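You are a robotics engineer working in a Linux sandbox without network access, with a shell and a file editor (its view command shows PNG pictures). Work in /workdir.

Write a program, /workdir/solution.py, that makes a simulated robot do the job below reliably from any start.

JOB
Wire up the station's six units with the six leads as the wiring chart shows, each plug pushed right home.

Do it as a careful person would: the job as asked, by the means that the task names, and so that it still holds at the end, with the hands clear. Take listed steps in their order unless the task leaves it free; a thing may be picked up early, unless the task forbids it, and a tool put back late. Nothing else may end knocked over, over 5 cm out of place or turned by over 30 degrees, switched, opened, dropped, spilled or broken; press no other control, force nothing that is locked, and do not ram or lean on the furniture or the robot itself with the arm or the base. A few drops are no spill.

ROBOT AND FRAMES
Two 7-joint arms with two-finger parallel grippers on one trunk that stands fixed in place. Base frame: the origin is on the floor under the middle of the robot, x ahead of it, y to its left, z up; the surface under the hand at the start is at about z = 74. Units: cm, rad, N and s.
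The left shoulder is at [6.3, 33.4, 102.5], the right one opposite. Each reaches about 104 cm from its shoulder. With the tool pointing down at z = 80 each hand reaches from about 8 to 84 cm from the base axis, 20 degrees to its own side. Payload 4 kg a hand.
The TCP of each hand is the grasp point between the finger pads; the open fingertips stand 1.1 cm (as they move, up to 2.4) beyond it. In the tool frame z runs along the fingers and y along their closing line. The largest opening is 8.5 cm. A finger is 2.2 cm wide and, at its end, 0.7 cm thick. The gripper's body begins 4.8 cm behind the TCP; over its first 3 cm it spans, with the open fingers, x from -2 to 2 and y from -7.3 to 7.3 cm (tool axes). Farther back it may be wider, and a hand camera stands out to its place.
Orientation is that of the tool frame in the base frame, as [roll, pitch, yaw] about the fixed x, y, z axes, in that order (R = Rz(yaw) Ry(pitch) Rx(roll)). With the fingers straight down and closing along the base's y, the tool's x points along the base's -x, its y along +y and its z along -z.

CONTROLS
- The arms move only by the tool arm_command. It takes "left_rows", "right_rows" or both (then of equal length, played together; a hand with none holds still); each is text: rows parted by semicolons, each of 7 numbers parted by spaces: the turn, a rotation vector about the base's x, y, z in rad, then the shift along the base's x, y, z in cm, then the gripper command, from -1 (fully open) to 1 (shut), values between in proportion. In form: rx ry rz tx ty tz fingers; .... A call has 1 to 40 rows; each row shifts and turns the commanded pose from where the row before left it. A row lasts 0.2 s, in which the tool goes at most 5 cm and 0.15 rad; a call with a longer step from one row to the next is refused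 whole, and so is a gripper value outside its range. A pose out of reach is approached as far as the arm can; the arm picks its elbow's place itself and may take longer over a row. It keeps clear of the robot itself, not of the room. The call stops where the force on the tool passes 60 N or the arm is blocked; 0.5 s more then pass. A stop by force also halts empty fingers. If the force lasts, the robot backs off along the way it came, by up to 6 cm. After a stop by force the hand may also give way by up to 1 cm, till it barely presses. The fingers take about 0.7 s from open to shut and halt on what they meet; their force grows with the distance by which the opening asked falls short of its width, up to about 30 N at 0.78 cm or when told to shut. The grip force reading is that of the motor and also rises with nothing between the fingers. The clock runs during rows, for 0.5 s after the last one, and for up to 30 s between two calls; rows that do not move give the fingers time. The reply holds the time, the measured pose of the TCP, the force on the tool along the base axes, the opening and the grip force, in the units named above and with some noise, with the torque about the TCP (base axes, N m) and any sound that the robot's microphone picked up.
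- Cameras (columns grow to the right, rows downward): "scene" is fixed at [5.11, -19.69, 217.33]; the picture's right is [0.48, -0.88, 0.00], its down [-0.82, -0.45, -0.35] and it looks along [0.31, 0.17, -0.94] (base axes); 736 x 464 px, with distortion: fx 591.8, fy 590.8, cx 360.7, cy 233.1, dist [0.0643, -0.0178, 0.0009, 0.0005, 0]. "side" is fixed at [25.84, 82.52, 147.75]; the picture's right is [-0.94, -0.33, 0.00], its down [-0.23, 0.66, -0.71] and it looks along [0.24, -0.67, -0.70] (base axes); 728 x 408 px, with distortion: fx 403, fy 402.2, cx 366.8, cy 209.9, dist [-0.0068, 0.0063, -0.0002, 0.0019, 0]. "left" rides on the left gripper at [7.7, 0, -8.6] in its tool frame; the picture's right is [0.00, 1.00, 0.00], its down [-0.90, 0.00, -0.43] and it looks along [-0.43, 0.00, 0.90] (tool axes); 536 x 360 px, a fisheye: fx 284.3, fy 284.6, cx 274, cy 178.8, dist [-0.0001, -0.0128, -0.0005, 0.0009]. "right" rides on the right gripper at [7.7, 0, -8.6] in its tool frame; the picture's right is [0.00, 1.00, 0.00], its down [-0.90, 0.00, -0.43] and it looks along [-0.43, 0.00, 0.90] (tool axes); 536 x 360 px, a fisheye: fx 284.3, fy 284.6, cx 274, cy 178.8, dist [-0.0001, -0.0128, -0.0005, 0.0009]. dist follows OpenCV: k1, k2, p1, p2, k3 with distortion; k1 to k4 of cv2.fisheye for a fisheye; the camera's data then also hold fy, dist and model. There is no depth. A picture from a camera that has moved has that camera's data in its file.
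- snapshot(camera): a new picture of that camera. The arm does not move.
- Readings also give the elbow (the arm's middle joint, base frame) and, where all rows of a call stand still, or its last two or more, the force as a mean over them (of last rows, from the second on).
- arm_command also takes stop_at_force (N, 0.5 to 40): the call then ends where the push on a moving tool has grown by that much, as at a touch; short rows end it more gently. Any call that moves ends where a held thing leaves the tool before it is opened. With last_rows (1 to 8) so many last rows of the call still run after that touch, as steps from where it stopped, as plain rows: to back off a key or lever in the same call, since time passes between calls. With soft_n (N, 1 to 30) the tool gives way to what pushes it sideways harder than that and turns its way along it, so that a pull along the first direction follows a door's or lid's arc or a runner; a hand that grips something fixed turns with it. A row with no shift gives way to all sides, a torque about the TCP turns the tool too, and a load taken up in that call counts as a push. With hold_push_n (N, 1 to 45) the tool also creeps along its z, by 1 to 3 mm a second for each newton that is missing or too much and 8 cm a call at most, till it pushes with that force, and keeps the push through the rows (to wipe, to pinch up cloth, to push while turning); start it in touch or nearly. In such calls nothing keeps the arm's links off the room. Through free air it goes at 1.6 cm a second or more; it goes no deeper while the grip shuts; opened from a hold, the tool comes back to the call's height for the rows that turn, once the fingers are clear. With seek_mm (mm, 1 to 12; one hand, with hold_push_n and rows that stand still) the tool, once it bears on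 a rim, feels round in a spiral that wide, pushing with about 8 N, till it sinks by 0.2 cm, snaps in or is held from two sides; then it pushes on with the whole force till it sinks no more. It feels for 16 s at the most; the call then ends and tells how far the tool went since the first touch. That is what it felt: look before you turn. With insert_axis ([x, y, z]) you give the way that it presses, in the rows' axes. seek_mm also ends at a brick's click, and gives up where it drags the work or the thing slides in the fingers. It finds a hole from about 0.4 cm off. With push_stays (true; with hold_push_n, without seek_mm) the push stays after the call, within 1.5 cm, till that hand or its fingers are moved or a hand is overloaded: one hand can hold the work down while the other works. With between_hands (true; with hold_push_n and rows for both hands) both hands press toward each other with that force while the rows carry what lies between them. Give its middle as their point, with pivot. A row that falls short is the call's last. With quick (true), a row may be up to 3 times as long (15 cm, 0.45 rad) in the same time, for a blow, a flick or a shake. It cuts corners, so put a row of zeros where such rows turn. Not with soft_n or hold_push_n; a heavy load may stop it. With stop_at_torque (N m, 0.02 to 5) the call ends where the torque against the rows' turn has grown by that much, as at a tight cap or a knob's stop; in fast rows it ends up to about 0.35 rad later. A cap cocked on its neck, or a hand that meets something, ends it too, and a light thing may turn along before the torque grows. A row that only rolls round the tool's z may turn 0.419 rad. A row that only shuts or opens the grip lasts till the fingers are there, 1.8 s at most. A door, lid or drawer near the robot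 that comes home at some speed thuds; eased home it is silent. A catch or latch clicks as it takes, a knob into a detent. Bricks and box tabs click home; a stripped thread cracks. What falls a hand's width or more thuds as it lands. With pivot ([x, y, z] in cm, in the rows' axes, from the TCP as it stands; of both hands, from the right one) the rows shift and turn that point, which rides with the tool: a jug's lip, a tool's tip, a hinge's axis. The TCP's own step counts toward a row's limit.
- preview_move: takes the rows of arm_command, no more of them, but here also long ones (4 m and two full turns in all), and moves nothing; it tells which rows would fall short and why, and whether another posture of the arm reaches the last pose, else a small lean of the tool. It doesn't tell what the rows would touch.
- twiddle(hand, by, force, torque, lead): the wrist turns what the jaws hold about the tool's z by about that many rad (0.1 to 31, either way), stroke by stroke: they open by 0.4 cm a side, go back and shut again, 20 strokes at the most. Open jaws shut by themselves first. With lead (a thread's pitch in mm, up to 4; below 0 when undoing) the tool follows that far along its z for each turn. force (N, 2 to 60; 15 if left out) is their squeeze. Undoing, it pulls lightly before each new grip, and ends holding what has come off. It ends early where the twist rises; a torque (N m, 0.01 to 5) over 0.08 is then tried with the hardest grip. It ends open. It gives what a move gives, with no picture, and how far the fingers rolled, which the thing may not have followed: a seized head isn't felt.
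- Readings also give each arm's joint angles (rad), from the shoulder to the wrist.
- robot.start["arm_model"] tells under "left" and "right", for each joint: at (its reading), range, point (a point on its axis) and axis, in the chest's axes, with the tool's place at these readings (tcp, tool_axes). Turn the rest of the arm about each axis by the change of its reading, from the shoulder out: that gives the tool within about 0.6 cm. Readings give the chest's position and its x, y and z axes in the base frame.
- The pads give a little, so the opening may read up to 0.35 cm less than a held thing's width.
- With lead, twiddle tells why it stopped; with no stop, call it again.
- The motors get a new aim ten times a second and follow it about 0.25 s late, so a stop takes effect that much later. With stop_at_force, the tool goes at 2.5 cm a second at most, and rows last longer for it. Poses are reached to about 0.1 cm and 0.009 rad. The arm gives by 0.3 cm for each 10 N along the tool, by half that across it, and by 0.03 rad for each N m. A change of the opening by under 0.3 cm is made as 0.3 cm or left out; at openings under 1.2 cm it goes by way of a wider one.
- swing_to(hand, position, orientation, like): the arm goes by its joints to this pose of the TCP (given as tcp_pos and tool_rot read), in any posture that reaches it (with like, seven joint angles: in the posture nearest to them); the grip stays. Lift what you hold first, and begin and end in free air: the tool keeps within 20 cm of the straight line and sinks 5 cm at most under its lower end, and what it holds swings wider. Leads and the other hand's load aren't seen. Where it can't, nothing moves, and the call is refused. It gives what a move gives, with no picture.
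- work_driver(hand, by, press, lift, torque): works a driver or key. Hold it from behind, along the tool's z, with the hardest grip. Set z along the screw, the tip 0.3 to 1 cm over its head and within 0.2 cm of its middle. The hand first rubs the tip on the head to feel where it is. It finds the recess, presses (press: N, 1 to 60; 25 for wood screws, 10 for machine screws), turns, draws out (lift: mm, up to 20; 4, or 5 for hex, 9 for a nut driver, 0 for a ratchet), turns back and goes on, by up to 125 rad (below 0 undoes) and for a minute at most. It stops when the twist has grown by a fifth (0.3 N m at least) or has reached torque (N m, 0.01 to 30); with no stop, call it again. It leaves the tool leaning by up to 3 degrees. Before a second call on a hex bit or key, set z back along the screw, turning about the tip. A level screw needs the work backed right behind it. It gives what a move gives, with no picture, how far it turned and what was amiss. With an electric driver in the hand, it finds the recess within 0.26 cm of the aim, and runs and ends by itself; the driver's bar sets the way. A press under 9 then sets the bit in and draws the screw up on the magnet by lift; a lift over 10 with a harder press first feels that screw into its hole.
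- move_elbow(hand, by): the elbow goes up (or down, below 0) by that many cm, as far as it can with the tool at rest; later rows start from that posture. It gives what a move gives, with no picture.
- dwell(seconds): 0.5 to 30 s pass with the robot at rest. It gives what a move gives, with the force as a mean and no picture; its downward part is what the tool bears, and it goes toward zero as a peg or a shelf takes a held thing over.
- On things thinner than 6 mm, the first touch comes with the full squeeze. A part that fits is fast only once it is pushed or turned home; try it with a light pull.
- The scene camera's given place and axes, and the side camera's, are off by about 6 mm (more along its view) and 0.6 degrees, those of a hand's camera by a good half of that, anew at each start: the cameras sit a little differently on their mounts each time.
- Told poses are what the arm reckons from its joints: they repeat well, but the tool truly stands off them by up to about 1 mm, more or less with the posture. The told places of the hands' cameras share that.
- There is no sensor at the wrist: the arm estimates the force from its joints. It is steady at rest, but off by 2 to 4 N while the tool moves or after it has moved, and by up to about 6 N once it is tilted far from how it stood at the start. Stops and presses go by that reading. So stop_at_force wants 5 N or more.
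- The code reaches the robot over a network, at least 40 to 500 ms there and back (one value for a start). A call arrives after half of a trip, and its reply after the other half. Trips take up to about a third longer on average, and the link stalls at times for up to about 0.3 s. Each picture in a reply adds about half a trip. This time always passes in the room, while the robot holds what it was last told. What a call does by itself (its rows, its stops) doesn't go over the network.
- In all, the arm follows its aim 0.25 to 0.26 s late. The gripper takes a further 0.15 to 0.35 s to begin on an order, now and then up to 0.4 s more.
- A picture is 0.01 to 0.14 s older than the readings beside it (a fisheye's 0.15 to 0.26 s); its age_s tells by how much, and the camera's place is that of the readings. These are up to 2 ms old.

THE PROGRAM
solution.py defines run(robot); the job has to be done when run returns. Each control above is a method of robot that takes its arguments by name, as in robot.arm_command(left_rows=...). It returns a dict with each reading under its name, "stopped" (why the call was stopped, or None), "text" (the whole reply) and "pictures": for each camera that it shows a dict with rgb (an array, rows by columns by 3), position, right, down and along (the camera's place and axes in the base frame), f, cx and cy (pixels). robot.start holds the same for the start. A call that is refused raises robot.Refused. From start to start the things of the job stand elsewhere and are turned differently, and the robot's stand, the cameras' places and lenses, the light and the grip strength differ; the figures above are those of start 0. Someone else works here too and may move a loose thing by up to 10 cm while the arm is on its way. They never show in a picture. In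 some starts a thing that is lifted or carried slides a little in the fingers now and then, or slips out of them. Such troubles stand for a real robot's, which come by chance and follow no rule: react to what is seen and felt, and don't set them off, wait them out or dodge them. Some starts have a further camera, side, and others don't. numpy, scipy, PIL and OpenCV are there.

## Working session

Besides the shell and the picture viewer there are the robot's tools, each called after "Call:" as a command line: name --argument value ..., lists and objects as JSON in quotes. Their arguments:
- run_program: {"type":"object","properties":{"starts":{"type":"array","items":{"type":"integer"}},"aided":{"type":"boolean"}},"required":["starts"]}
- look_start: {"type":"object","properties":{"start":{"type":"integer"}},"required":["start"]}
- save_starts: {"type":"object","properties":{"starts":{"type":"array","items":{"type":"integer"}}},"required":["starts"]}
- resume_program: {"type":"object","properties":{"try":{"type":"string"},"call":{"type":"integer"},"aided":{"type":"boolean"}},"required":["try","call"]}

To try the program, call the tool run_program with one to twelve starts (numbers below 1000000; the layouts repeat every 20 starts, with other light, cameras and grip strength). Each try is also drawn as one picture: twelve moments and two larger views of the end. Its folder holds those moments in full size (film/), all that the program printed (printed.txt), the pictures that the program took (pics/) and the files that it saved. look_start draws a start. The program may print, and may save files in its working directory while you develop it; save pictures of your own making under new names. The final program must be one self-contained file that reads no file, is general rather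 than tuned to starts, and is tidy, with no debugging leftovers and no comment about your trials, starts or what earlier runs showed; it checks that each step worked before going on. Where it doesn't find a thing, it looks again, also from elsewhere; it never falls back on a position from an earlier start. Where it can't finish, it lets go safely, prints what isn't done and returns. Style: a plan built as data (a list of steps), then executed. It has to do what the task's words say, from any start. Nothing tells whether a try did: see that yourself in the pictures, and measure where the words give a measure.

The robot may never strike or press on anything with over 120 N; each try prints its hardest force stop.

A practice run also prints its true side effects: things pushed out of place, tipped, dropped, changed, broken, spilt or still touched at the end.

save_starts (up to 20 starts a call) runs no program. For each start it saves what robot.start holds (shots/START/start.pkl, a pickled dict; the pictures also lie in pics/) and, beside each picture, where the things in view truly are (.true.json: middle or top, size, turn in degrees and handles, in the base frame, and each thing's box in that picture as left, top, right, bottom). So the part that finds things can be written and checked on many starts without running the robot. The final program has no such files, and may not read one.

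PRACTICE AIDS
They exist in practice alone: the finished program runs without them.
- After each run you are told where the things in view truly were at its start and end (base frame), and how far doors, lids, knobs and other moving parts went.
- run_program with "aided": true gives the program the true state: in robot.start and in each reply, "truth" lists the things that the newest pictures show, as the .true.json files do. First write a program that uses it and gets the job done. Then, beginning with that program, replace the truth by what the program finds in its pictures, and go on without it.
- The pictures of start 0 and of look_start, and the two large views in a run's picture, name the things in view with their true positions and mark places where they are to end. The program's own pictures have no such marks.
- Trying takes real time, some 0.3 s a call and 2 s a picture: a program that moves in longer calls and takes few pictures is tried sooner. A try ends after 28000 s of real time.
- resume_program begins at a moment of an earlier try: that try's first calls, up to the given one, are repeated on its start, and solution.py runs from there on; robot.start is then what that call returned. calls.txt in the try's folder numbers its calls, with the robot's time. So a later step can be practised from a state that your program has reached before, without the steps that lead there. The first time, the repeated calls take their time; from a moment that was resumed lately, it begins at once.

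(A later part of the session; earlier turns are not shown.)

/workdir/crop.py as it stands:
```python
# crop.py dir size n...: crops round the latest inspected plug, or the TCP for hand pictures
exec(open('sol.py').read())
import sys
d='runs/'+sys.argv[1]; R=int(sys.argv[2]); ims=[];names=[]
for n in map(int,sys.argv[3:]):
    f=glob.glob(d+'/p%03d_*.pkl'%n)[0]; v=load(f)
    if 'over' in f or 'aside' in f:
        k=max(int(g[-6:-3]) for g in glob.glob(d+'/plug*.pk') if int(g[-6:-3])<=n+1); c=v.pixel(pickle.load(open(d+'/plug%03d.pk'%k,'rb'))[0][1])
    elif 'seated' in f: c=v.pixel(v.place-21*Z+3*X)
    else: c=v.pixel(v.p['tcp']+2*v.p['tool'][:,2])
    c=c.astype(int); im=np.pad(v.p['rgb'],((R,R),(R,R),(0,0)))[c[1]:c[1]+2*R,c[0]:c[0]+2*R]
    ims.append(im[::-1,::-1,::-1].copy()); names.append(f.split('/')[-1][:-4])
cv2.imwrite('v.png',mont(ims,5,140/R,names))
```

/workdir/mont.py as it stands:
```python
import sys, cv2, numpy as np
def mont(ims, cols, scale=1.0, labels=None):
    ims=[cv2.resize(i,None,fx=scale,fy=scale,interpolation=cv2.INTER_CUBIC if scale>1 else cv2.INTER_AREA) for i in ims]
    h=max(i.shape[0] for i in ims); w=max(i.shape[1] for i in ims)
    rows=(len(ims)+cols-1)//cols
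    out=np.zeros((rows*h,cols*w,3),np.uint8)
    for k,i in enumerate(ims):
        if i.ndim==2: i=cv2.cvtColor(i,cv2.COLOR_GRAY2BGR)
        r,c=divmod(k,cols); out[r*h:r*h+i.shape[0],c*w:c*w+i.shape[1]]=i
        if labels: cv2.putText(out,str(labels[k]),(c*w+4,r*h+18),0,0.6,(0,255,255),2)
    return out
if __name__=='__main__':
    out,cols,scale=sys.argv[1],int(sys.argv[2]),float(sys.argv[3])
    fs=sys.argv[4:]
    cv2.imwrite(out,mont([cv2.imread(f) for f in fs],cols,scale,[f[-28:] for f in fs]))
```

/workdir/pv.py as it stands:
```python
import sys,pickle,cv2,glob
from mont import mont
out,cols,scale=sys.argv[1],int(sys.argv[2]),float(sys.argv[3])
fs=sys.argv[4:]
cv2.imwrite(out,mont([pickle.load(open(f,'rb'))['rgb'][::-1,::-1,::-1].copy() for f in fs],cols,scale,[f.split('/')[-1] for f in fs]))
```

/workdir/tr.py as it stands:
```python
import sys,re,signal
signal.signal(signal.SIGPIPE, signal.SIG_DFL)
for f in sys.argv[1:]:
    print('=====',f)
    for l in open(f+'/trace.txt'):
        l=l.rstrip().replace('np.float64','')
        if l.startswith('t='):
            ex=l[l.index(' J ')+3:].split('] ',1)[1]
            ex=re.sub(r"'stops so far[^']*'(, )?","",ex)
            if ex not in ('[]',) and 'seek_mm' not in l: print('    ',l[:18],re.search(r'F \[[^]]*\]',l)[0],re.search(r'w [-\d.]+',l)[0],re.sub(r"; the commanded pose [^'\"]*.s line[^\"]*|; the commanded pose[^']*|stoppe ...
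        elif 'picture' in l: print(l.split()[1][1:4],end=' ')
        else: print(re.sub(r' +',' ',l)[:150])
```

Call:
run_program --starts '[67,87,82,80,65,71,77,79]'

```text
start 67: the program ran to its end; ended at 1005 s after 521 calls; force stops 0; side effects: none; picture: runs/026_start67/film.png
truly, at the start (base frame, cm): yellow lead middle [50.5, 32.3, 74.4]; yellow plug middle [57.5, 46.7, 74.7], turned -20.0 degrees; yellow plug middle [46.6, 16.1, 74.7], turned 160.0 degrees; white lead middle [33.5, 21.6, 74.3]; white plug middle [36.5, 36.8, 74.7], turned 10.0 degrees; white plug middle [24.9, 8.5, 74.7], turned 146.0 degrees; red lead middle [33.9, 11.0, 74.4]; red plug middle [28.8, 26.0, 74.6], turned 17.0 degrees; red plug middle [39.5, -4.1, 74.6], turned -163.0 degrees; green lead middle [43.3, -18.9, 74.2]; green plug middle [47.2, -3.5, 74.5], turned -14.0 degrees; green plug middle [39.2, -34.4, 74.5], turned 165.0 degrees; orange lead middle [43.8, -31.2, 74.2]; orange plug middle [47.7, -15.7, 74.6], turned -14.0 degrees; orange plug middle [39.9, -46.7, 74.6], turned 166.0 degrees; black lead middle [27.9, -17.7, 74.2]
truly, at the end (base frame, cm): yellow lead middle [42.2, 33.5, 76.3]; yellow plug middle [50.5, 36.5, 78.0], turned -90.0 degrees; yellow plug middle [50.5, 26.5, 78.0], turned -90.0 degrees; white lead middle [42.1, 14.5, 76.3]; white plug middle [50.5, 18.5, 78.0], turned -90.0 degrees; white plug middle [50.5, 9.3, 78.0], turned -90.0 degrees; red lead middle [41.6, -2.2, 77.2]; red plug middle [50.3, 5.0, 78.0], turned 91.0 degrees; red plug middle [50.3, -8.7, 78.0], turned 90.0 degrees; green lead middle [43.8, -10.8, 76.9]; green plug middle [50.2, 0.7, 78.0], turned -89.0 degrees; green plug middle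 [50.2, -22.4, 78.0], turned -91.0 degrees; orange lead middle [42.2, -21.3, 76.6]; orange plug middle [50.3, -13.3, 78.0], turned -90.0 degrees; orange plug middle [50.3, -26.5, 78.0], turned -89.0 degrees; black lead middle [41.7, -37.0, 76.6]
w> y+ y~ y+ r> w~ w+ w+ o> g+ g+ o+ o+ b+ b+ r+ r+ All twelve plugs are in.
t 1004.3

start 87: the program ran to its end; ended at 1334 s after 837 calls; force stops 0; side effects: none; picture: runs/026_start87/film.png
truly, at the start (base frame, cm): yellow lead middle [50.5, 32.3, 74.4]; yellow plug middle [57.6, 46.7, 74.7], turned -20.0 degrees; yellow plug middle [46.6, 16.1, 74.7], turned 160.0 degrees; white lead middle [33.5, 21.6, 74.3]; white plug middle [36.5, 36.8, 74.7], turned 10.0 degrees; white plug middle [24.9, 8.5, 74.7], turned 146.0 degrees; red lead middle [33.9, 10.9, 74.4]; red plug middle [28.8, 26.0, 74.6], turned 17.0 degrees; red plug middle [39.5, -4.2, 74.6], turned -163.0 degrees; green lead middle [43.3, -18.9, 74.2]; green plug middle [47.2, -3.5, 74.5], turned -15.0 degrees; green plug middle [39.2, -34.4, 74.5], turned 165.0 degrees; orange lead middle [43.8, -31.2, 74.2]; orange plug middle [47.7, -15.7, 74.6], turned -14.0 degrees; orange plug middle [39.9, -46.7, 74.6], turned 166.0 degrees; black lead middle [27.9, -17.7, 74.2]
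truly, at the end (base frame, cm): yellow lead middle [42.2, 33.4, 76.1]; yellow plug middle [50.5, 36.5, 78.0], turned -90.0 degrees; yellow plug middle [50.5, 26.5, 78.0], turned -90.0 degrees; white lead middle [42.1, 15.1, 75.9]; white plug middle [50.5, 18.5, 78.0], turned -90.0 degrees; white plug middle [50.5, 9.3, 78.0], turned -90.0 degrees; red lead middle [42.0, -1.5, 76.6]; red plug middle [50.3, 5.0, 78.0], turned -90.0 degrees; red plug middle [50.3, -8.7, 78.0], turned -90.0 degrees; green lead middle [43.7, -10.9, 76.9]; green plug middle [50.2, 0.7, 78.0], turned -89.0 degrees; green plug middle [50.2, -22.5, 78.0], turned -90.0 degrees; orange lead middle [42.1, -21.1, 76.5]; orange plug middle [50.3, -13.3, 78.0], turned -90.0 degrees; orange plug middle [50.3, -26.5, 78.0], turned -90.0 degrees; black lead middle [41.7, -36.9, 76.6]
w> w> w> w> w> w> y+ y~ y+ r> w~ w~ !(he plug does not go in) w+ w@0 w+ w+ o> g~ g+ g~ g+ o~ o+ o+ b+ b+ r+ r+ All twelve plugs are in.
t 1334.1

start 82: the program ran to its end; ended at 1197 s after 724 calls; force stops 0; side effects: none; picture: runs/026_start82/film.png
truly, at the start (base frame, cm): yellow lead middle [45.4, 15.8, 74.4]; yellow plug middle [45.2, 31.5, 74.8], turned -5.0 degrees; yellow plug middle [46.4, 0.0, 74.7], turned -177.0 degrees; white lead middle [42.0, 23.8, 74.4]; white plug middle [41.1, 39.9, 74.7], turned 5.0 degrees; white plug middle [43.6, 7.7, 74.7], turned -173.0 degrees; red lead middle [33.7, 18.5, 74.2]; red plug middle [35.0, 34.3, 74.6], turned -4.0 degrees; red plug middle [32.8, 2.4, 74.6], turned 176.0 degrees; green lead middle [47.9, -19.1, 74.2]; green plug middle [51.7, -3.6, 74.5], turned -14.0 degrees; green plug middle [44.0, -34.6, 74.5], turned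 166.0 degrees; orange lead middle [37.1, -17.8, 74.2]; orange plug middle [39.6, -2.0, 74.6], turned -9.0 degrees; orange plug middle [34.6, -33.6, 74.6], turned 171.0 degrees; black lead middle [39.5, -30.0, 74.3]
truly, at the end (base frame, cm): yellow lead middle [47.0, 32.7, 76.1]; yellow plug middle [55.5, 36.5, 78.0], turned -90.0 degrees; yellow plug middle [55.5, 26.5, 78.1], turned -90.0 degrees; white lead middle [47.0, 14.4, 76.8]; white plug middle [55.5, 18.5, 78.0], turned -90.0 degrees; white plug middle [55.5, 9.3, 78.0], turned -90.0 degrees; red lead middle [47.0, -1.4, 76.8]; red plug middle [55.3, 5.0, 78.0], turned -91.0 degrees; red plug middle [55.3, -8.7, 78.0], turned -90.0 degrees; green lead middle [48.8, -10.9, 76.9]; green plug middle [55.2, 0.7, 78.0], turned -89.0 degrees; green plug middle [55.2, -22.5, 78.0], turned -91.0 degrees; orange lead middle [47.2, -21.5, 76.7]; orange plug middle [55.3, -13.3, 78.0], turned -89.0 degrees; orange plug middle [55.3, -26.5, 78.0], turned -90.0 degrees; black lead middle [47.9, -32.8, 76.3]
w> w> y+ !(came down on something) !(came down on something) !(came down on something) !(came down on something) !(came down on something) !(came down on something) !(came down on something) y~ y~ y+ w< w~ w+ w+ g+ g+ o+ o+ b< b~ b~ b+ b+ r+ r+ All twelve plugs are in.
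t 1196.6

start 80: the program ran to its end; ended at 1055 s after 492 calls; force stops 0; side effects: none; picture: runs/026_start80/film.png
truly, at the start (base frame, cm): yellow lead middle [51.6, 29.4, 74.5]; yellow plug middle [55.3, 45.3, 74.7], turned -8.0 degrees; yellow plug middle [50.6, 13.1, 74.7], turned 172.0 degrees; white lead middle [48.4, 14.3, 74.3]; white plug middle [47.9, 30.5, 74.8], turned 6.0 degrees; white plug middle [51.9, -1.7, 74.7], turned -173.0 degrees; red lead middle [44.7, 35.8, 74.2]; red plug middle [38.6, 50.4, 74.6], turned 23.0 degrees; red plug middle [51.2, 21.1, 74.6], turned -157.0 degrees; green lead middle [46.8, -26.3, 74.2]; green plug middle [44.0, -10.6, 74.5], turned 10.0 degrees; green plug middle [49.5, -42.0, 74.5], turned -170.0 degrees; orange lead middle [40.0, -19.8, 74.2]; orange plug middle [38.4, -4.0, 74.6], turned 6.0 degrees; orange plug middle [41.6, -35.7, 74.6], turned -174.0 degrees; black lead middle [39.3, -17.7, 74.3]
truly, at the end (base frame, cm): yellow lead middle [46.8, 32.2, 76.8]; yellow plug middle [55.5, 36.5, 78.0], turned -90.0 degrees; yellow plug middle [55.5, 26.5, 78.0], turned -90.0 degrees; white lead middle [47.2, 14.6, 76.3]; white plug middle [55.5, 18.5, 78.0], turned -90.0 degrees; white plug middle [55.5, 9.3, 78.0], turned -90.0 degrees; red lead middle [47.2, -1.6, 76.1]; red plug middle [55.3, 5.0, 78.0], turned -90.0 degrees; red plug middle [55.3, -8.7, 78.0], turned -90.0 degrees; green lead middle [48.8, -10.8, 76.9]; green plug middle [55.2, 0.7, 78.0], turned -90.0 degrees; green plug middle [55.3, -22.5, 78.0], turned -90.0 degrees; orange lead middle [47.1, -21.2, 76.7]; orange plug middle [55.3, -13.3, 78.0], turned -90.0 degrees; orange plug middle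 [55.3, -26.5, 78.0], turned -90.0 degrees; black lead middle [46.7, -36.1, 76.5]
w> w> r> y+ y+ w+ w+ b> g+ g+ o+ o+ b+ b+ r+ r+ All twelve plugs are in.
t 1055.1

start 65: the program ran to its end; ended at 2130 s after 2089 calls; force stops 0; side effects: st red lead a on the floor; st red lead b on the floor; picture: runs/026_start65/film.png
truly, at the start (base frame, cm): yellow lead middle [44.3, 1.4, 74.3]; yellow plug middle [48.0, 17.3, 74.7], turned -13.0 degrees; yellow plug middle [40.5, -14.4, 74.7], turned 167.0 degrees; white lead middle [34.8, 13.8, 74.3]; white plug middle [32.3, 29.9, 74.7], turned 10.0 degrees; white plug middle [37.7, -2.2, 74.7], turned -170.0 degrees; red lead middle [40.2, 21.0, 74.2]; red plug middle [39.7, 36.9, 74.6], turned 2.0 degrees; red plug middle [41.1, 4.9, 74.6], turned -177.0 degrees; green lead middle [51.6, -32.5, 74.2]; green plug middle [53.7, -16.7, 74.5], turned -8.0 degrees; green plug middle [49.4, -48.3, 74.5], turned 172.0 degrees; orange lead middle [44.2, -32.8, 74.2]; orange plug middle [49.4, -17.7, 74.6], turned -19.0 degrees; orange plug middle [39.1, -47.9, 74.6], turned 161.0 degrees; black lead middle [30.9, -31.2, 74.2]
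truly, at the end (base frame, cm): yellow lead middle [46.9, 22.8, 76.4]; yellow plug middle [55.5, 26.5, 78.0], turned -90.0 degrees; yellow plug middle [55.5, 16.5, 78.0], turned -90.0 degrees; white lead middle [47.1, 4.8, 76.5]; white plug middle [55.5, 8.5, 78.1], turned -89.0 degrees; white plug middle [55.5, -0.7, 78.0], turned -90.0 degrees; red lead middle [23.9, -12.8, 1.9]; red plug middle [29.3, -4.0, 0.9], turned -100.0 degrees; red plug middle [26.3, -8.7, 0.6], turned 17.0 degrees; green lead middle [48.8, -20.8, 77.0]; green plug middle [55.2, -9.3, 78.0], turned -90.0 degrees; green plug middle [55.3, -32.5, 78.0], turned -90.0 degrees; orange lead middle [47.1, -31.2, 76.7]; orange plug middle [55.3, -23.3, 78.0], turned -90.0 degrees; orange plug middle [55.3, -36.5, 78.0], turned -90.0 degrees; black lead middle [46.7, -47.0, 76.6]
ead is not in sight) !(d lead is not in sight) !(d lead is not in sight) Could not connect the red lead: the red lead is not in sight.
amiss ['red'] !(d lead is not in sight) !(d lead is not in sight) !(d lead is not in sight) !(d lead is not in sight) !( take hold of the lead) !(d lead is not in sight) !(d lead is not in sight) !(d lead is not in sight) !(d lead is not in sight) !( take hold of the lead) !(d lead is not in sight) !(d lead is not in sight) !(d lead is not in sight) !(d lead is not in sight) !( take hold of the lead) !(d lead is not in sight) !(d lead is not in sight) !(d lead is not in sight) !(d lead is not in sight) !( take hold of the lead) !( take hold of the lead) amiss ['red'] !(d lead is not in sight) !(d lead is not in sight) !(d lead is not in sight) !(d lead is not in sight) !( take hold of the lead) !(d lead is not in sight) !(d lead is not in sight) !(d lead is not in sight) !(d lead is not in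 sight) !( take hold of the lead) !(d lead is not in sight) !(d lead is not in sight) !(d lead is not in sight) !(d lead is not in sight) !( take hold of the lead) !(d lead is not in sight) !(d lead is not in sight) !(d lead is not in sight) !(d lead is not in sight) !( take hold of the lead) !( take hold of the lead) amiss ['red'] !(d lead is not in sight) !(d lead is not in sight) !(d lead is not in sight) !(d lead is not in sight) !( take hold of the lead) !(d lead is not in sight) !(d lead is not in sight) !(d lead is not in sight) !(d lead is not in sight) !( take hold of the lead) !(d lead is not in sight) !(d lead is not in sight) !(d lead is not in sight) !(d lead is not in sight) !( take hold of the lead) !(d lead is not in sight) !(d lead is not in sight) !(d lead is not in sight) !(d lead is not in sight) !( take hold of the lead) !( take hold of the lead) amiss ['red'] !(d lead is not in sight) !(d lead is not in sight) !(d lead is not in sight) !(d lead is not in sight) !( take hold of the lead) !(d lead is not in sight) !(d lead is not in sight) !(d lead is not in sight) !(d lead is not in sight) !( take hold of the lead) !(d lead is not in sight) !(d lead is not in sight) !(d lead is not in sight) !(d lead is not in sight) !( take hold of the lead) !(d lead is not in sight) !(d lead is not in sight) !(d lead is not in sight) !(d lead is not in sight) !( take hold of the lead) !( take hold of the lead) Could not check every plug: not seen to be right home: red.
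Not plugged in: red in SUPPLY 12 V, red in INTERFACE DC
t 2130.0

start 71: the program ran to its end; ended at 831 s after 474 calls; force stops 0; side effects: none; picture: runs/026_start71/film.png
truly, at the start (base frame, cm): yellow lead middle [63.2, 9.2, 74.3]; yellow plug middle [63.5, 25.5, 74.7], turned -1.0 degrees; yellow plug middle [62.9, -7.0, 74.7], turned 179.0 degrees; white lead middle [61.3, -2.4, 74.3]; white plug middle [66.7, 12.9, 74.7], turned -18.0 degrees; white plug middle [56.7, -18.0, 74.7], turned 162.0 degrees; red lead middle [47.3, 10.2, 74.2]; red plug middle [49.3, 26.0, 74.6], turned -7.0 degrees; red plug middle [45.5, -5.8, 74.6], turned 173.0 degrees; green lead middle [64.8, -31.0, 74.2]; green plug middle [65.0, -15.1, 74.5], turned -1.0 degrees; green plug middle [64.4, -47.0, 74.5], turned 179.0 degrees; orange lead middle [52.4, -40.9, 74.2]; orange plug middle [57.5, -25.7, 74.6], turned -19.0 degrees; orange plug middle [47.3, -56.0, 74.6], turned 162.0 degrees; black lead middle [53.3, -34.9, 74.4]
truly, at the end (base frame, cm): yellow lead middle [61.9, 17.8, 76.6]; yellow plug middle [70.5, 21.5, 78.0], turned -90.0 degrees; yellow plug middle [70.5, 11.5, 78.1], turned -90.0 degrees; white lead middle [62.0, -0.3, 77.0]; white plug middle [70.5, 3.5, 78.0], turned -90.0 degrees; white plug middle [70.5, -5.7, 78.0], turned -90.0 degrees; red lead middle [62.0, -16.4, 76.8]; red plug middle [70.3, -10.0, 78.0], turned -89.0 degrees; red plug middle [70.3, -23.7, 78.0], turned -90.0 degrees; green lead middle [63.7, -25.8, 77.0]; green plug middle [70.2, -14.3, 78.0], turned -89.0 degrees; green plug middle [70.2, -37.4, 78.1], turned -91.0 degrees; orange lead middle [62.2, -36.7, 76.9]; orange plug middle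 [70.3, -28.3, 78.0], turned -89.0 degrees; orange plug middle [70.3, -41.5, 78.0], turned -90.0 degrees; black lead middle [62.1, -48.7, 77.0]
w> y+ y+ w+ w+ g+ g+ o+ o+ b< b~ b+ b+ r+ r+ All twelve plugs are in.
t 830.7

start 77: the program ran to its end; ended at 1031 s after 609 calls; force stops 0; side effects: none; picture: runs/026_start77/film.png
truly, at the start (base frame, cm): yellow lead middle [54.2, 23.2, 74.4]; yellow plug middle [58.9, 38.8, 74.8], turned -16.0 degrees; yellow plug middle [49.6, 7.6, 74.7], turned 164.0 degrees; white lead middle [57.1, 31.2, 74.3]; white plug middle [54.6, 47.2, 74.7], turned 10.0 degrees; white plug middle [60.0, 15.2, 74.7], turned -170.0 degrees; red lead middle [39.4, 25.6, 74.2]; red plug middle [40.6, 41.4, 74.6], turned -4.0 degrees; red plug middle [38.6, 9.5, 74.6], turned 176.0 degrees; green lead middle [57.5, -28.5, 74.2]; green plug middle [57.2, -12.6, 74.5], turned 1.0 degrees; green plug middle [57.6, -44.5, 74.5], turned -179.0 degrees; orange lead middle [38.5, -15.9, 74.4]; orange plug middle [35.7, -0.2, 74.6], turned 11.0 degrees; orange plug middle [41.5, -31.5, 74.6], turned -171.0 degrees; black lead middle [37.0, -27.2, 74.2]
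truly, at the end (base frame, cm): yellow lead middle [51.7, 27.4, 76.4]; yellow plug middle [60.5, 31.5, 78.0], turned -90.0 degrees; yellow plug middle [60.5, 21.5, 78.0], turned -90.0 degrees; white lead middle [52.3, 9.8, 76.4]; white plug middle [60.5, 13.5, 78.0], turned -90.0 degrees; white plug middle [60.5, 4.3, 78.0], turned -90.0 degrees; red lead middle [52.0, -6.4, 76.7]; red plug middle [60.3, 0.0, 78.0], turned -90.0 degrees; red plug middle [60.3, -13.7, 78.0], turned -90.0 degrees; green lead middle [53.9, -15.7, 77.0]; green plug middle [60.2, -4.3, 78.0], turned -89.0 degrees; green plug middle [60.2, -27.5, 78.1], turned -90.0 degrees; orange lead middle [52.1, -26.3, 76.8]; orange plug middle [60.3, -18.3, 78.0], turned -90.0 degrees; orange plug middle [60.3, -31.5, 78.0], turned -90.0 degrees; black lead middle [51.7, -42.0, 76.5]
w> w> y+ y+ w< w< w< w< w+ w+ g~ g+ g+ o+ o~ o+ !(lead caught or slipped) b+ b+ r+ r+ All twelve plugs are in.
t 1031.3

start 79: the program ran to its end; ended at 927 s after 532 calls; force stops 0; side effects: none; picture: runs/026_start79/film.png
truly, at the start (base frame, cm): yellow lead middle [67.7, 24.8, 74.3]; yellow plug middle [73.5, 40.0, 74.7], turned -21.0 degrees; yellow plug middle [62.0, 9.7, 74.7], turned 159.0 degrees; white lead middle [53.7, 8.6, 74.3]; white plug middle [53.5, 24.8, 74.7], turned 1.0 degrees; white plug middle [54.1, -7.7, 74.7], turned -179.0 degrees; red lead middle [46.2, 20.2, 74.2]; red plug middle [48.0, 35.9, 74.6], turned -6.0 degrees; red plug middle [44.7, 4.2, 74.6], turned 174.0 degrees; green lead middle [64.9, -21.1, 74.2]; green plug middle [68.4, -5.6, 74.5], turned -13.0 degrees; green plug middle [61.3, -36.7, 74.5], turned 167.0 degrees; orange lead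 middle [51.8, -29.1, 74.2]; orange plug middle [49.3, -13.3, 74.6], turned 9.0 degrees; orange plug middle [54.3, -44.8, 74.6], turned -170.0 degrees; black lead middle [52.1, -23.0, 74.5]
truly, at the end (base frame, cm): yellow lead middle [62.0, 27.9, 76.4]; yellow plug middle [70.5, 31.6, 78.0], turned -90.0 degrees; yellow plug middle [70.5, 21.5, 78.0], turned -90.0 degrees; white lead middle [62.0, 9.6, 76.6]; white plug middle [70.5, 13.5, 78.0], turned -90.0 degrees; white plug middle [70.6, 4.3, 78.0], turned -90.0 degrees; red lead middle [62.0, -6.6, 76.6]; red plug middle [70.3, 0.0, 78.0], turned -90.0 degrees; red plug middle [70.3, -13.7, 78.0], turned -88.0 degrees; green lead middle [63.8, -15.9, 76.9]; green plug middle [70.2, -4.3, 78.0], turned -89.0 degrees; green plug middle [70.3, -27.5, 78.0], turned -90.0 degrees; orange lead middle [62.1, -26.2, 76.7]; orange plug middle [70.3, -18.3, 78.0], turned -90.0 degrees; orange plug middle [70.3, -31.5, 78.0], turned -90.0 degrees; black lead middle [61.8, -42.0, 76.5]
y~ y+ y+ w+ w+ g+ g+ o+ o+ b< b~ b~ !(lead caught or slipped) b+ b+ r+ r+ All twelve plugs are in.
t 927.1
```

```bash
cd /workdir; head -c 700 runs/026_start65/printed.txt; echo; python3 tr.py runs/026_start65 | grep -n "" | grep -E "snag|room for|spot|cord|thud|SETBACK|## " | head -70
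```

```text
r> y+ y+ w+ w+ o> g+ g+ o+ o+ b+ b+ !(came down on something) r< !(d lead is not in sight) !(d lead is not in sight) !(d lead is not in sight) !(d lead is not in sight) !(d lead is not in sight) !(d lead is not in sight) !(d lead is not in sight) !(d lead is not in sight) !(d lead is not in sight) !(d lead is not in sight) !(d lead is not in sight) !( take hold of the lead) !(d lead is not in sight) !(d lead is not in sight) !(d lead is not in sight) !(d lead is not in sight) !( take hold of the lead) !(d lead is not in sight) !(d lead is not in sight) !(d lead is not in sight) !(d lead is not in sight) !(d lead is not in sight) Could not connect the red lead: the red lead is not in sight.
a
9:012 013 #### room for yellow ['red']
10:## red [([-15.8, 16.4], -1.53, 0.89), ([-17.1, 48.4], 1.61, 0.88)]
12: cord left cost 0.44 open 1.7 [-15.8 19.9 2.4] yaw -1.51
15: spot [-24. 23.7 2.4] yaw -1.83 span 29.0 swerve 0.0 refused 0
16:017 018 019 #### room for yellow []
17:020 021 ## yellow [([-16.2, -2.8], -1.81, 0.86), ([-8.7, 28.6], 1.31, 0.83)]
24:027 028 ## yellow [([-16.8, 14.1], -1.64, 0.87)]
31:034 035 ## white [([-19.1, 9.1], -1.41, 0.88), ([-24.6, 41.9], 1.75, 0.88)]
32: snag yellow 0.0 0.0
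33:036 037 #### room for white []
34:038 039 ## white [([-19.1, 9.1], -1.4, 0.88), ([-24.6, 41.9], 1.75, 0.88)]
41:045 046 ## white [([-22.8, 33.4], 2.09, 0.85)]
48:052 053 ## green [([-7.3, -37.0], -1.66, 0.82), ([-3.0, -5.2], 1.4, 0.8)]
49: snag yellow 0.0 0.0
50: snag white 0.0 0.0
51:054 055 #### room for green ['orange']
52:## orange [([-17.7, -36.4], -1.89, 0.9), ([-7.4, -6.2], 1.25, 0.89)]
54: cord right cost 0.72 open 1.7 [ -9. -10.9 2.4] yaw 0.93
57: spot [-19.6 -7.1 2.4] yaw 1.33 span 34.3 swerve 0.0 refused 0
58:059 060 061 #### room for green []
59:062 063 ## green [([-7.3, -36.9], -1.67, 0.82), ([-3.0, -5.2], 1.39, 0.81)]
66:069 070 ## green [([-2.9, -4.2], 0.52, 0.82)]
73:076 077 ## orange [([-18.1, -33.5], -1.44, 0.88), ([-19.6, -1.9], 1.61, 0.88)]
74: snag yellow 0.0 0.0
75: snag white 0.0 0.0
76: snag green 0.0 0.0
77:078 079 #### room for orange []
78:080 081 ## orange [([-18.1, -33.6], -1.44, 0.88), ([-19.6, -1.9], 1.61, 0.88)]
85:087 088 ## orange [([-19.6, -2.9], 1.82, 0.89)]
92:094 095 ## black [([-24.5, -35.8], -1.49, 0.8), ([-27.0, -3.8], 1.66, 0.78)]
93: snag yellow 0.0 0.0
94: snag white 0.0 0.0
95: snag green 0.0 0.0
96: snag orange 0.0 0.0
97:096 097 #### room for black []
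98:098 099 ## black [([-24.5, -35.8], -1.49, 0.81), ([-27.0, -3.8], 1.66, 0.78)]
105:105 106 ## black [([-24.7, -19.5], 2.11, 0.8)]
112:112 113 ## red [([-14.8, 20.1], -3.1, 0.91), ([-15.6, 41.8], 1.78, 0.88)]
113: snag yellow 28.2 9.0
114: snag white 28.5 12.8
115: snag green 0.0 0.0
116: snag orange 0.0 0.0
117: snag black 0.0 0.0
119: cord left cost 6.92 open 5.1 [-9.2 25.5 2. ] yaw 1.02
122: SETBACK Setback('the fingers came down on something')
123:116 117 ## red [([-15.9, 41.2], 1.93, 0.88), ([-14.9, 20.1], 3.11, 0.9)]
124: snag yellow 30.7 5.2
125: snag white 35.8 8.9
126: snag green 0.0 0.0
127: snag orange 0.0 0.0
128: snag black 0.0 0.0
130: cord left cost 2.22 open 1.9 [-7.2 23.3 2.4] yaw -0.54
133: spot [-31.7 -4.8 2.4] yaw 1.60 span 31.0 swerve 0.0 refused 0
134:121      t=678.2 left n=3 d F [-1.7, -0.7, -0.6] w 1.89 ['heard: thud, thud']
135:122 123 124 125 126 127 128 129 130 131 ## red []
136: SETBACK Setback('the red lead is not in sight')
137:132 133 134 135 136 137 138 139 140 141 ## red []
138: SETBACK Setback('the red lead is not in sight')
139:142 143 #### room for red []
140:144 145 146 147 148 149 150 151 152 153 ## red []
141: SETBACK Setback('the red lead is not in sight')
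142:154 155 156 157 158 159 160 161 162 163 ## red []
143: SETBACK Setback('the red lead is not in sight')
144:164 165 166 167 168 169 170 171 172 173 ## red []
145: SETBACK Setback('the red lead is not in sight')
146:174 175 176 177 178 179 180 181 182 183 ## red []
147: SETBACK Setback('the red lead is not in sight')
148:184 185 186 187 188 189 190 191 192 193 ## red []
149: SETBACK Setback('the red lead is not in sight')
150:194 195 196 197 198 199 200 201 202 203 ## red []
```

```bash
cd /workdir && python3 pv.py v.png 3 0.9 runs/026_start65/p116_* runs/026_start65/p118_* runs/026_start65/p119_* runs/026_start65/p120_* runs/026_start65/p121_* runs/026_start65/p122_*
```

```text
(no output)
```

View /workdir/v.png

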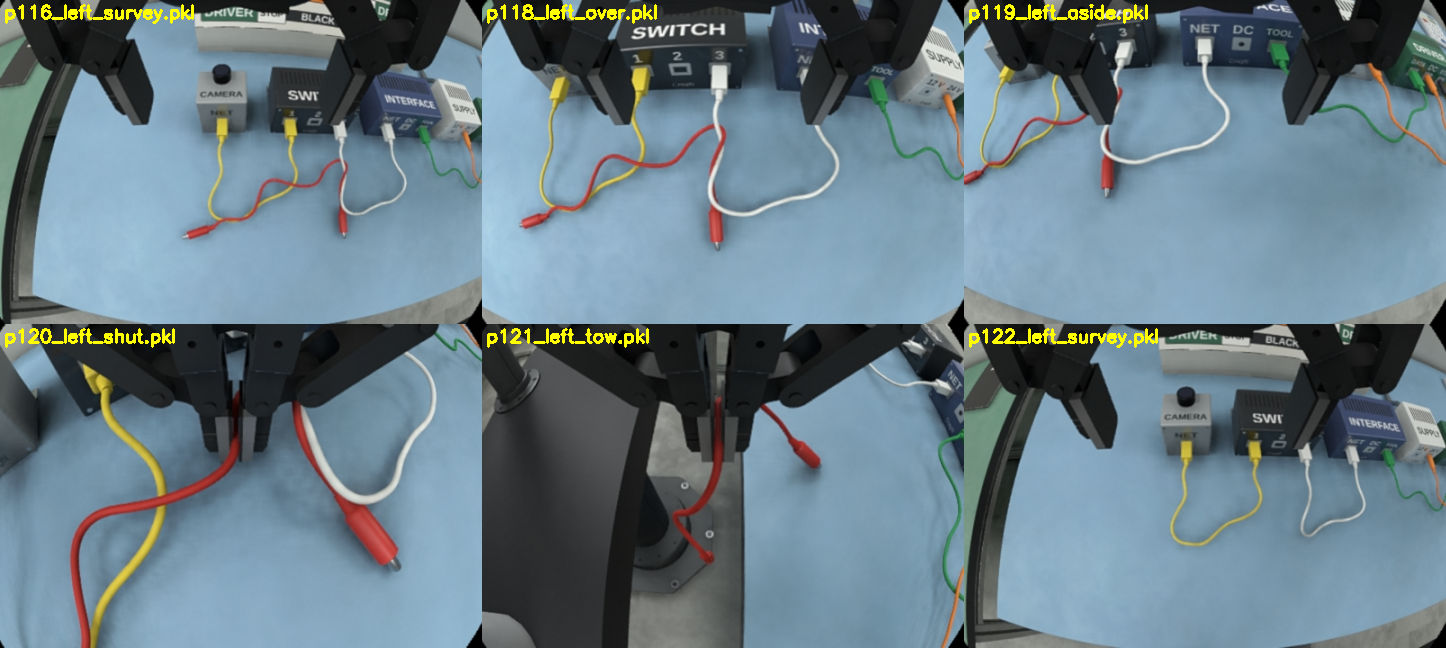

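```bash
cd /workdir && python3 tr.py runs/026_start82 | sed -n 9,110p | cut -c1-170
```

```text
012 013 #### room for yellow ['white']
## white [([-13.2, 9.3], -1.41, 0.85), ([-15.7, 41.8], 1.61, 0.82)]
014 015  fit 0.76 0.77
 cord left cost 0.45 open 1.7 [-13.6 12.7 2.4] yaw -1.46
 down [0.08 0.04 0.1 ]
016  width 0.29
 spot [-19.7 12.7 2.4] yaw -1.66 span 32.8 swerve 0.0 refused 0
017 018 019 #### room for yellow ['white']
## white [([-20.0, 8.6], -1.73, 0.88), ([-15.7, 40.5], 1.53, 0.84)]
020 021  fit 0.77 0.79
 cord left cost 1.02 open 3.0 [-15.9 37.6 2.3] yaw 1.66
 down [ 0.06 -0.02 0.11]
022  width 0.72
 spot [-24.5 41.7 2.3] yaw 1.93 span 35.8 swerve 0.0 refused 0
023 024 025 #### room for yellow []
026 027 ## yellow [([-14.3, 37.1], 1.11, 0.91), ([-12.7, 7.1], -1.09, 0.89)]
028 029  fit 0.84 0.85
 body left ('CAMERA', 'NET') cost 0.00 lean 0.0 open 2.9
 down [ 0.02 0.03 -0.05]
030  width 1.51
031  seek True [ 0.12 -0.07 0.09]
032  seated ('CAMERA', 'NET') 0.95 [0.1 0. 0. ]
033 034 ## yellow [([-15.4, 14.7], -1.36, 0.89)]
035 036  fit 0.82 0.82
 sleeve 0 12.6
 cord left cost 5.02 open 1.8 [-17.2 21.8 2.4] yaw -1.57
     t=208.9 left n=10  F [-0.2, -0.3, 2.8] w 1.73 ["row 10: the force "]
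     t=210.1 left n=1 d F [0.4, -0.3, 3.8] w 1.73 ["row 1: the force "]
 down [0.02 0.05 0.42]
 SETBACK Setback('the fingers came down on something')
037 038 ## yellow [([-15.4, 14.7], -1.37, 0.9)]
039 040  fit 0.82 0.82
 sleeve 0 12.6
 cord left cost 5.13 open 1.7 [-17.2 21.7 2.4] yaw -1.56
     t=231.1 left n=11  F [-2.2, 1.2, 2.6] w 1.68 ["row 11: the force "]
     t=232.2 left n=1 d F [-1.7, 0.4, 3.0] w 1.68 ["row 1: the force "]
 down [-0.01 -0.04 0.42]
 SETBACK Setback('the fingers came down on something')
041 042 ## yellow [([-15.3, 14.7], -1.35, 0.85)]
043 044  fit 0.81 0.82
 sleeve 0 12.6
 cord left cost 5.09 open 1.8 [-17.2 21.9 2.4] yaw -1.68
     t=254.0 left n=10  F [-1.3, 0.1, 2.1] w 1.84 ["row 10: the force "]
     t=255.2 left n=1 d F [-1.4, 0.2, 1.6] w 1.84 ["row 1: the force "]
 down [0.01 0.05 0.42]
 SETBACK Setback('the fingers came down on something')
045 046 ## yellow [([-15.4, 14.7], -1.32, 0.86)]
047 048  fit 0.82 0.83
 sleeve 0 12.6
 cord left cost 5.48 open 1.7 [-17.2 21.4 2.4] yaw 1.71
     t=277.5 left n=10  F [0.2, -0.1, 2.6] w 1.76 ["row 10: the force "]
     t=278.8 left n=1 d F [-0.8, 0.1, 2.9] w 1.76 ["row 1: the force "]
 down [ 0.07 -0.02 0.45]
 SETBACK Setback('the fingers came down on something')
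049 050 ## yellow [([-15.4, 14.7], -1.36, 0.91)]
051 052  fit 0.82 0.83
 sleeve 0 12.6
 cord left cost 5.18 open 1.7 [-17.2 21.7 2.4] yaw -1.55
     t=301.3 left n=10  F [-0.8, -0.6, 1.9] w 1.73 ["row 10: the force "]
     t=302.5 left n=1 d F [-2.2, -1.0, 2.9] w 1.73 ["row 1: the force "]
 down [ 0.03 -0.01 0.39]
 SETBACK Setback('the fingers came down on something')
053 054 ## yellow [([-15.4, 14.7], -1.35, 0.89)]
055 056  fit 0.81 0.81
 sleeve 0 12.6
 cord left cost 7.02 open 1.9 [-17.1 21.6 2.4] yaw 1.59
     t=323.4 left n=10  F [-1.0, 0.4, 2.5] w 1.88 ["row 10: the force "]
     t=324.5 left n=1 d F [-2.2, 0.0, 3.0] w 1.88 ["row 1: the force "]
 down [ 0.12 -0.02 0.43]
 SETBACK Setback('the fingers came down on something')
057 058 ## yellow [([-15.4, 14.7], -1.38, 0.9)]
059 060  fit 0.82 0.82
 sleeve 0 12.6
 cord left cost 7.22 open 1.9 [-16.8 22.8 2.6] yaw -1.97
     t=346.0 left n=10  F [-1.1, 0.1, 4.3] w 1.84 ["row 10: the force "]
     t=347.2 left n=1 d F [-1.8, 0.3, 5.2] w 1.84 ["row 1: the force "]
 down [-0.05 0.04 0.35]
 SETBACK Setback('the fingers came down on something')
061 062 ## yellow [([-15.4, 14.7], -1.37, 0.85)]
063 064  fit 0.81 0.82
 sleeve 0 12.6
 cord left cost 5.76 open 1.8 [-17.1 21.7 2.4] yaw 1.52
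     t=370.6 left n=10  F [-0.1, 0.5, 2.7] w 1.76 ["row 10: the force "]
 down [ 0.08 -0.04 0.21]
065  width 0.32
 spot [-13.3 23.2 2.4] yaw 1.75 span 21.3 swerve 0.0 refused 0
066      t=387.4 left n=16  F [0.2, -1.4, 2.4] w 0.29 ["row 16: the force "]
     t=388.5 left n=1 d F [-0.1, -1.4, 3.0] w 0.29 ["row 1: the force "]
067 068 ## yellow [([-13.9, 16.0], -1.76, 0.86)]
069 070  fit 0.83 0.84
 sleeve 0 12.6
 cord left cost 4.56 open 1.7 [-11.5 28. 2.4] yaw 1.35
 down [0.05 0.04 0.11]
071  width 0.32
 spot [-13.5 27.4 2.4] yaw 1.18 span 23.4 swerve 0.0 refused 0
072      t=427.2 left n=16  F [-0.4, 0.6, 1.4] w 0.32 ["row 16: the force "]
     t=428.4 left n=1 d F [-0.1, 0.4, 1.7] w 0.32 ["row 1: the force "]
073 074 ## yellow [([-15.1, 15.2], -1.66, 0.84)]
075 076  fit 0.80 0.80
 body left ('SWITCH', '1') cost 0.00 lean 0.0 open 2.9
 down [ 0.03 -0.04 -0.05]
077  width 1.48
```

```bash
cd /workdir && python3 crop.py 026_start82 130 35 36 39 63 65 66 69 70 71 75
```

```text
(no output)
```

View /workdir/v.png

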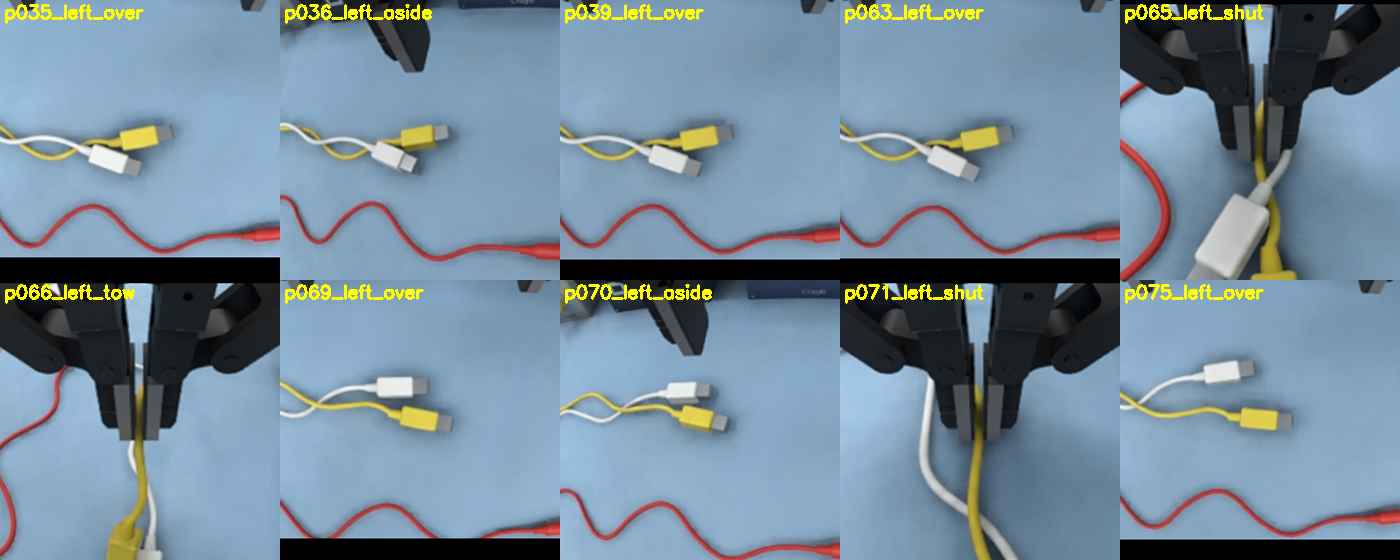

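```bash
cd /workdir && python3 tr.py runs/026_start77 | awk '/## white/{f=1} f' | grep -vE "down \[|fit |seated|seek True" | sed -n 8,50p | cut -c1-150; echo; python3 tr.py runs/026_start87 | grep -vE "down \[|fit |seek True" | sed -n 8,84p | cut -c1-150
```

```text
## white [([-16.6, 20.3], -1.35, 0.89), ([-8.8, 49.7], 1.08, 0.86)]
 cord left cost 1.35 open 1.8 [-10.9 46.6 2.4] yaw 1.03
022  width 0.31
 spot [-25.3 49. 2.4] yaw 1.54 span 33.4 swerve 0.0 refused 0
023 024 025 #### room for yellow []
026 027 ## yellow [([-15.3, 18.7], -1.09, 0.89), ([-13.8, 44.8], 0.47, 0.79)]
 body left ('CAMERA', 'NET') cost 0.00 lean 0.0 open 2.9
030  width 1.52
031  seek False [-0.53 -0.02 0.15]
     t=204.7 left n=15  F [-5.4, 1.6, 1.4] w 1.48 ['heard: snap', "row 12: the force "]
 push True [ 0.39 -0.04 -0.22]
033 034 ## yellow [([-15.4, 18.7], -1.12, 0.89)]
 body left ('SWITCH', '1') cost 0.50 lean 0.0 open 2.9
037  width 1.52
     t=229.5 left n=8 d F [-0.1, 1.4, -1.4] w 1.52 ["row 4: the force "]
040 041 ## white [([-18.6, 22.2], -1.77, 0.88), ([-23.5, 52.6], 2.0, 0.8)]
 snag yellow 10.1 4.4
 cord left cost 0.68 open 1.7 [-17.9 26.4 2.4] yaw -1.62
044  width 0.23
 spot [-19.8 6.4 2.4] yaw -1.47 span 32.6 swerve 0.0 refused 0
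045 046 047 ## white [([-13.8, 35.2], 1.48, 0.9), ([-19.5, 2.3], -1.55, 0.86)]
 snag yellow 9.8 1.9
 cord right cost 0.42 open 1.8 [-19.4 6.2 2.4] yaw -1.57
050  width 0.62
 spot [-19.9 5.2 2.4] yaw -1.58 span 30.2 swerve 0.0 refused 0
051 052 053 ## white [([-13.5, 33.3], 1.32, 0.86), ([-19.9, 1.4], -1.52, 0.86)]
 snag yellow 11.1 2.9
 cord right cost 0.81 open 1.7 [-20.1 6. 2.4] yaw -1.43
056  width 0.31
 spot [-20.2 6. 2.4] yaw -1.43 span 28.8 swerve 0.0 refused 0
057 058 059 ## white [([-13.4, 33.4], 1.34, 0.86), ([-19.5, 1.4], -1.44, 0.86)]
 snag yellow 11.4 3.0
 cord right cost 0.58 open 1.8 [-19.9 5. 2.4] yaw -1.51
062  width 0.66
 spot [-20.3 4. 2.4] yaw -1.52 span 29.8 swerve 0.0 refused 0
063 064 065 #### room for white []
066 067 ## white [([-13.4, 33.6], 1.33, 0.85), ([-20.0, 0.9], -1.53, 0.87)]
 body left ('INTERFACE', 'NET') cost 0.00 lean 0.0 open 2.9
070  width 1.52
     t=433.1 left n=8 d F [-3.1, 0.7, -0.7] w 1.52 ["row 2: the force "]
073 074 ## white [([-13.4, 33.6], 1.32, 0.85)]
 body left ('SWITCH', '3') cost 0.42 lean 0.0 open 2.9
077  width 1.48

002 003 004 005 006 007 008 009 010 011 sockets [51.78 -1.35 74. ] 0.0015 13
012 013 #### room for yellow ['white']
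## white [([-27.1, 10.0], -2.16, 0.87), ([-15.3, 38.7], 1.72, 0.83)]
 cord left cost 0.41 open 1.7 [-15. 35.2 2.4] yaw 1.55
016  width 0.68
 spot [-19.1 40.3 2.4] yaw 1.74 span 34.1 swerve 0.0 refused 0
017 018 019 #### room for yellow ['white']
## white [([-23.2, 11.9], -2.02, 0.88), ([-20.1, 43.8], 1.88, 0.84)]
 cord left cost 0.95 open 1.6 [-18.9 39.1 2.4] yaw 2.02
022  width 0.33
 spot [-18.7 41.1 2.4] yaw 2.02 span 34.1 swerve 0.0 refused 0
023 024 025 #### room for yellow ['white']
## white [([-22.2, 13.2], -1.91, 0.85), ([-20.4, 45.6], 1.97, 0.82)]
 cord left cost 0.64 open 1.8 [-19.3 42. 2.4] yaw 1.87
028  width 0.64
 spot [-18.8 41. 2.4] yaw 1.86 span 31.5 swerve 0.0 refused 0
029 030 031 #### room for yellow ['white']
## white [([-22.1, 13.6], -1.99, 0.89), ([-20.3, 44.5], 2.0, 0.82)]
 cord left cost 0.67 open 1.8 [-19.1 40.8 2.4] yaw 1.92
034  width 0.6
 spot [-18.6 41.8 2.4] yaw 1.91 span 32.0 swerve 0.0 refused 0
035 036 037 #### room for yellow ['white']
## white [([-22.0, 13.8], -2.01, 0.89), ([-20.4, 45.2], 2.06, 0.81)]
 cord left cost 1.07 open 1.6 [-18. 40.3 2.4] yaw 2.15
040  width 0.36
 spot [-18.5 40.3 2.4] yaw 2.17 span 31.3 swerve 0.0 refused 0
041 042 043 #### room for yellow ['white']
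## white [([-22.0, 13.9], -2.02, 0.89), ([-20.8, 45.3], 2.04, 0.82)]
 cord left cost 0.84 open 1.7 [-19. 41.2 2.4] yaw 2.12
     t=262.3 left n=10  F [1.0, -2.0, 0.8] w 1.68 ["row 10: the force "]
046  width 0.33
 spot [-18.3 40.2 2.4] yaw 2.09 span 30.5 swerve 0.0 refused 0
047 048 049 ## yellow [([-5.0, 17.7], -1.89, 0.82), ([6.0, 48.1], 1.24, 0.85)]
 body left ('SWITCH', '1') cost 3.43 lean 0.3 open 2.3
052  width 1.64
054  seated ('SWITCH', '1') 0.95 [ 0.11 -0.02 0. ]
055 056 ## yellow [([1.7, 45.7], 0.61, 0.84)]
 sleeve 0 3.6
 cord left cost 1.03 open 2.7 [-2.4 43.8 2.3] yaw -0.10
     t=340.0 left n=10  F [-0.3, -1.2, 2.5] w 2.68 ["row 10: the force "]
059  width 0.33
 spot [-11.5 45.1 2.3] yaw 0.44 span 20.7 swerve 0.0 refused 0
060 061 062 ## yellow [([-7.6, 47.4], 0.78, 0.83)]
 body left ('CAMERA', 'NET') cost 0.00 lean 0.0 open 2.9
065  width 1.52
067  seated ('CAMERA', 'NET') 0.95 [0.11 0.01 0. ]
068 069 ## white [([-22.0, 13.8], -2.01, 0.89), ([-20.5, 44.1], 2.15, 0.81)]
 snag yellow 10.3 0.0
070 071 #### room for white ['red']
## red [([-23.0, 27.9], 1.88, 0.88), ([-12.4, -2.3], -1.23, 0.87)]
 cord left cost 0.42 open 1.7 [-13.4 0.7 2.4] yaw -1.23
074  width 0.33
 spot [-20.3 -0.1 2.4] yaw -1.47 span 31.7 swerve 0.0 refused 0
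075 076 077 #### room for white []
078 079 ## white [([-22.0, 13.9], -2.01, 0.89), ([-20.5, 44.1], 2.14, 0.8)]
 sleeve 0 2.4000000000000004
 cord right cost 2.39 open 2.1 [-18.7 22.1 2.3] yaw 0.79
082  width 0.36
 spot [-12.4 24.7 2.3] yaw 1.10 span 29.2 swerve 0.0 refused 0
083 084 085 ## white [([-17.2, 16.9], -2.3, 0.87), ([-20.8, 45.5], 2.43, 0.79)]
 sleeve 0 3.6
 cord right cost 1.41 open 1.8 [-14.6 19.9 2.4] yaw 0.92
088  width 0.29
 spot [-7.3 22.5 2.4] yaw 1.22 span 29.0 swerve 0.0 refused 0
089 090 091 ## white [([-8.9, 18.8], -2.11, 0.81), ([-20.7, 45.5], 2.52, 0.77)]
 body left ('INTERFACE', 'NET') cost 0.00 lean 0.0 open 2.9
094  width 1.52
095  seek False [-0.94 -0.14 0.58]
     t=559.5 left n=14  F [-4.0, -0.6, 1.4] w 1.48 ["row 14: the force "]
 push False [ 0.89 -0.51 0.76]
096  seek False [0.84 0.27 0.49]
     t=583.3 left n=14  F [-3.6, 0.7, 1.3] w 1.48 ["row 8: the force "]
 push False [0.91 0.22 0.54]
097  spot [-13.5 19.7 3.1] yaw -2.19 span 27.4 swerve 0.0 refused 0
098      t=599.5 left n=16  F [0.7, 0.6, 0.8] w 1.52 ["row 16: the force "]
     t=600.5 left n=2 d F [0.7, 0.2, 1.4] w 1.52 ["row 2: the force "]
 SETBACK Setback('the plug does not go in')
```

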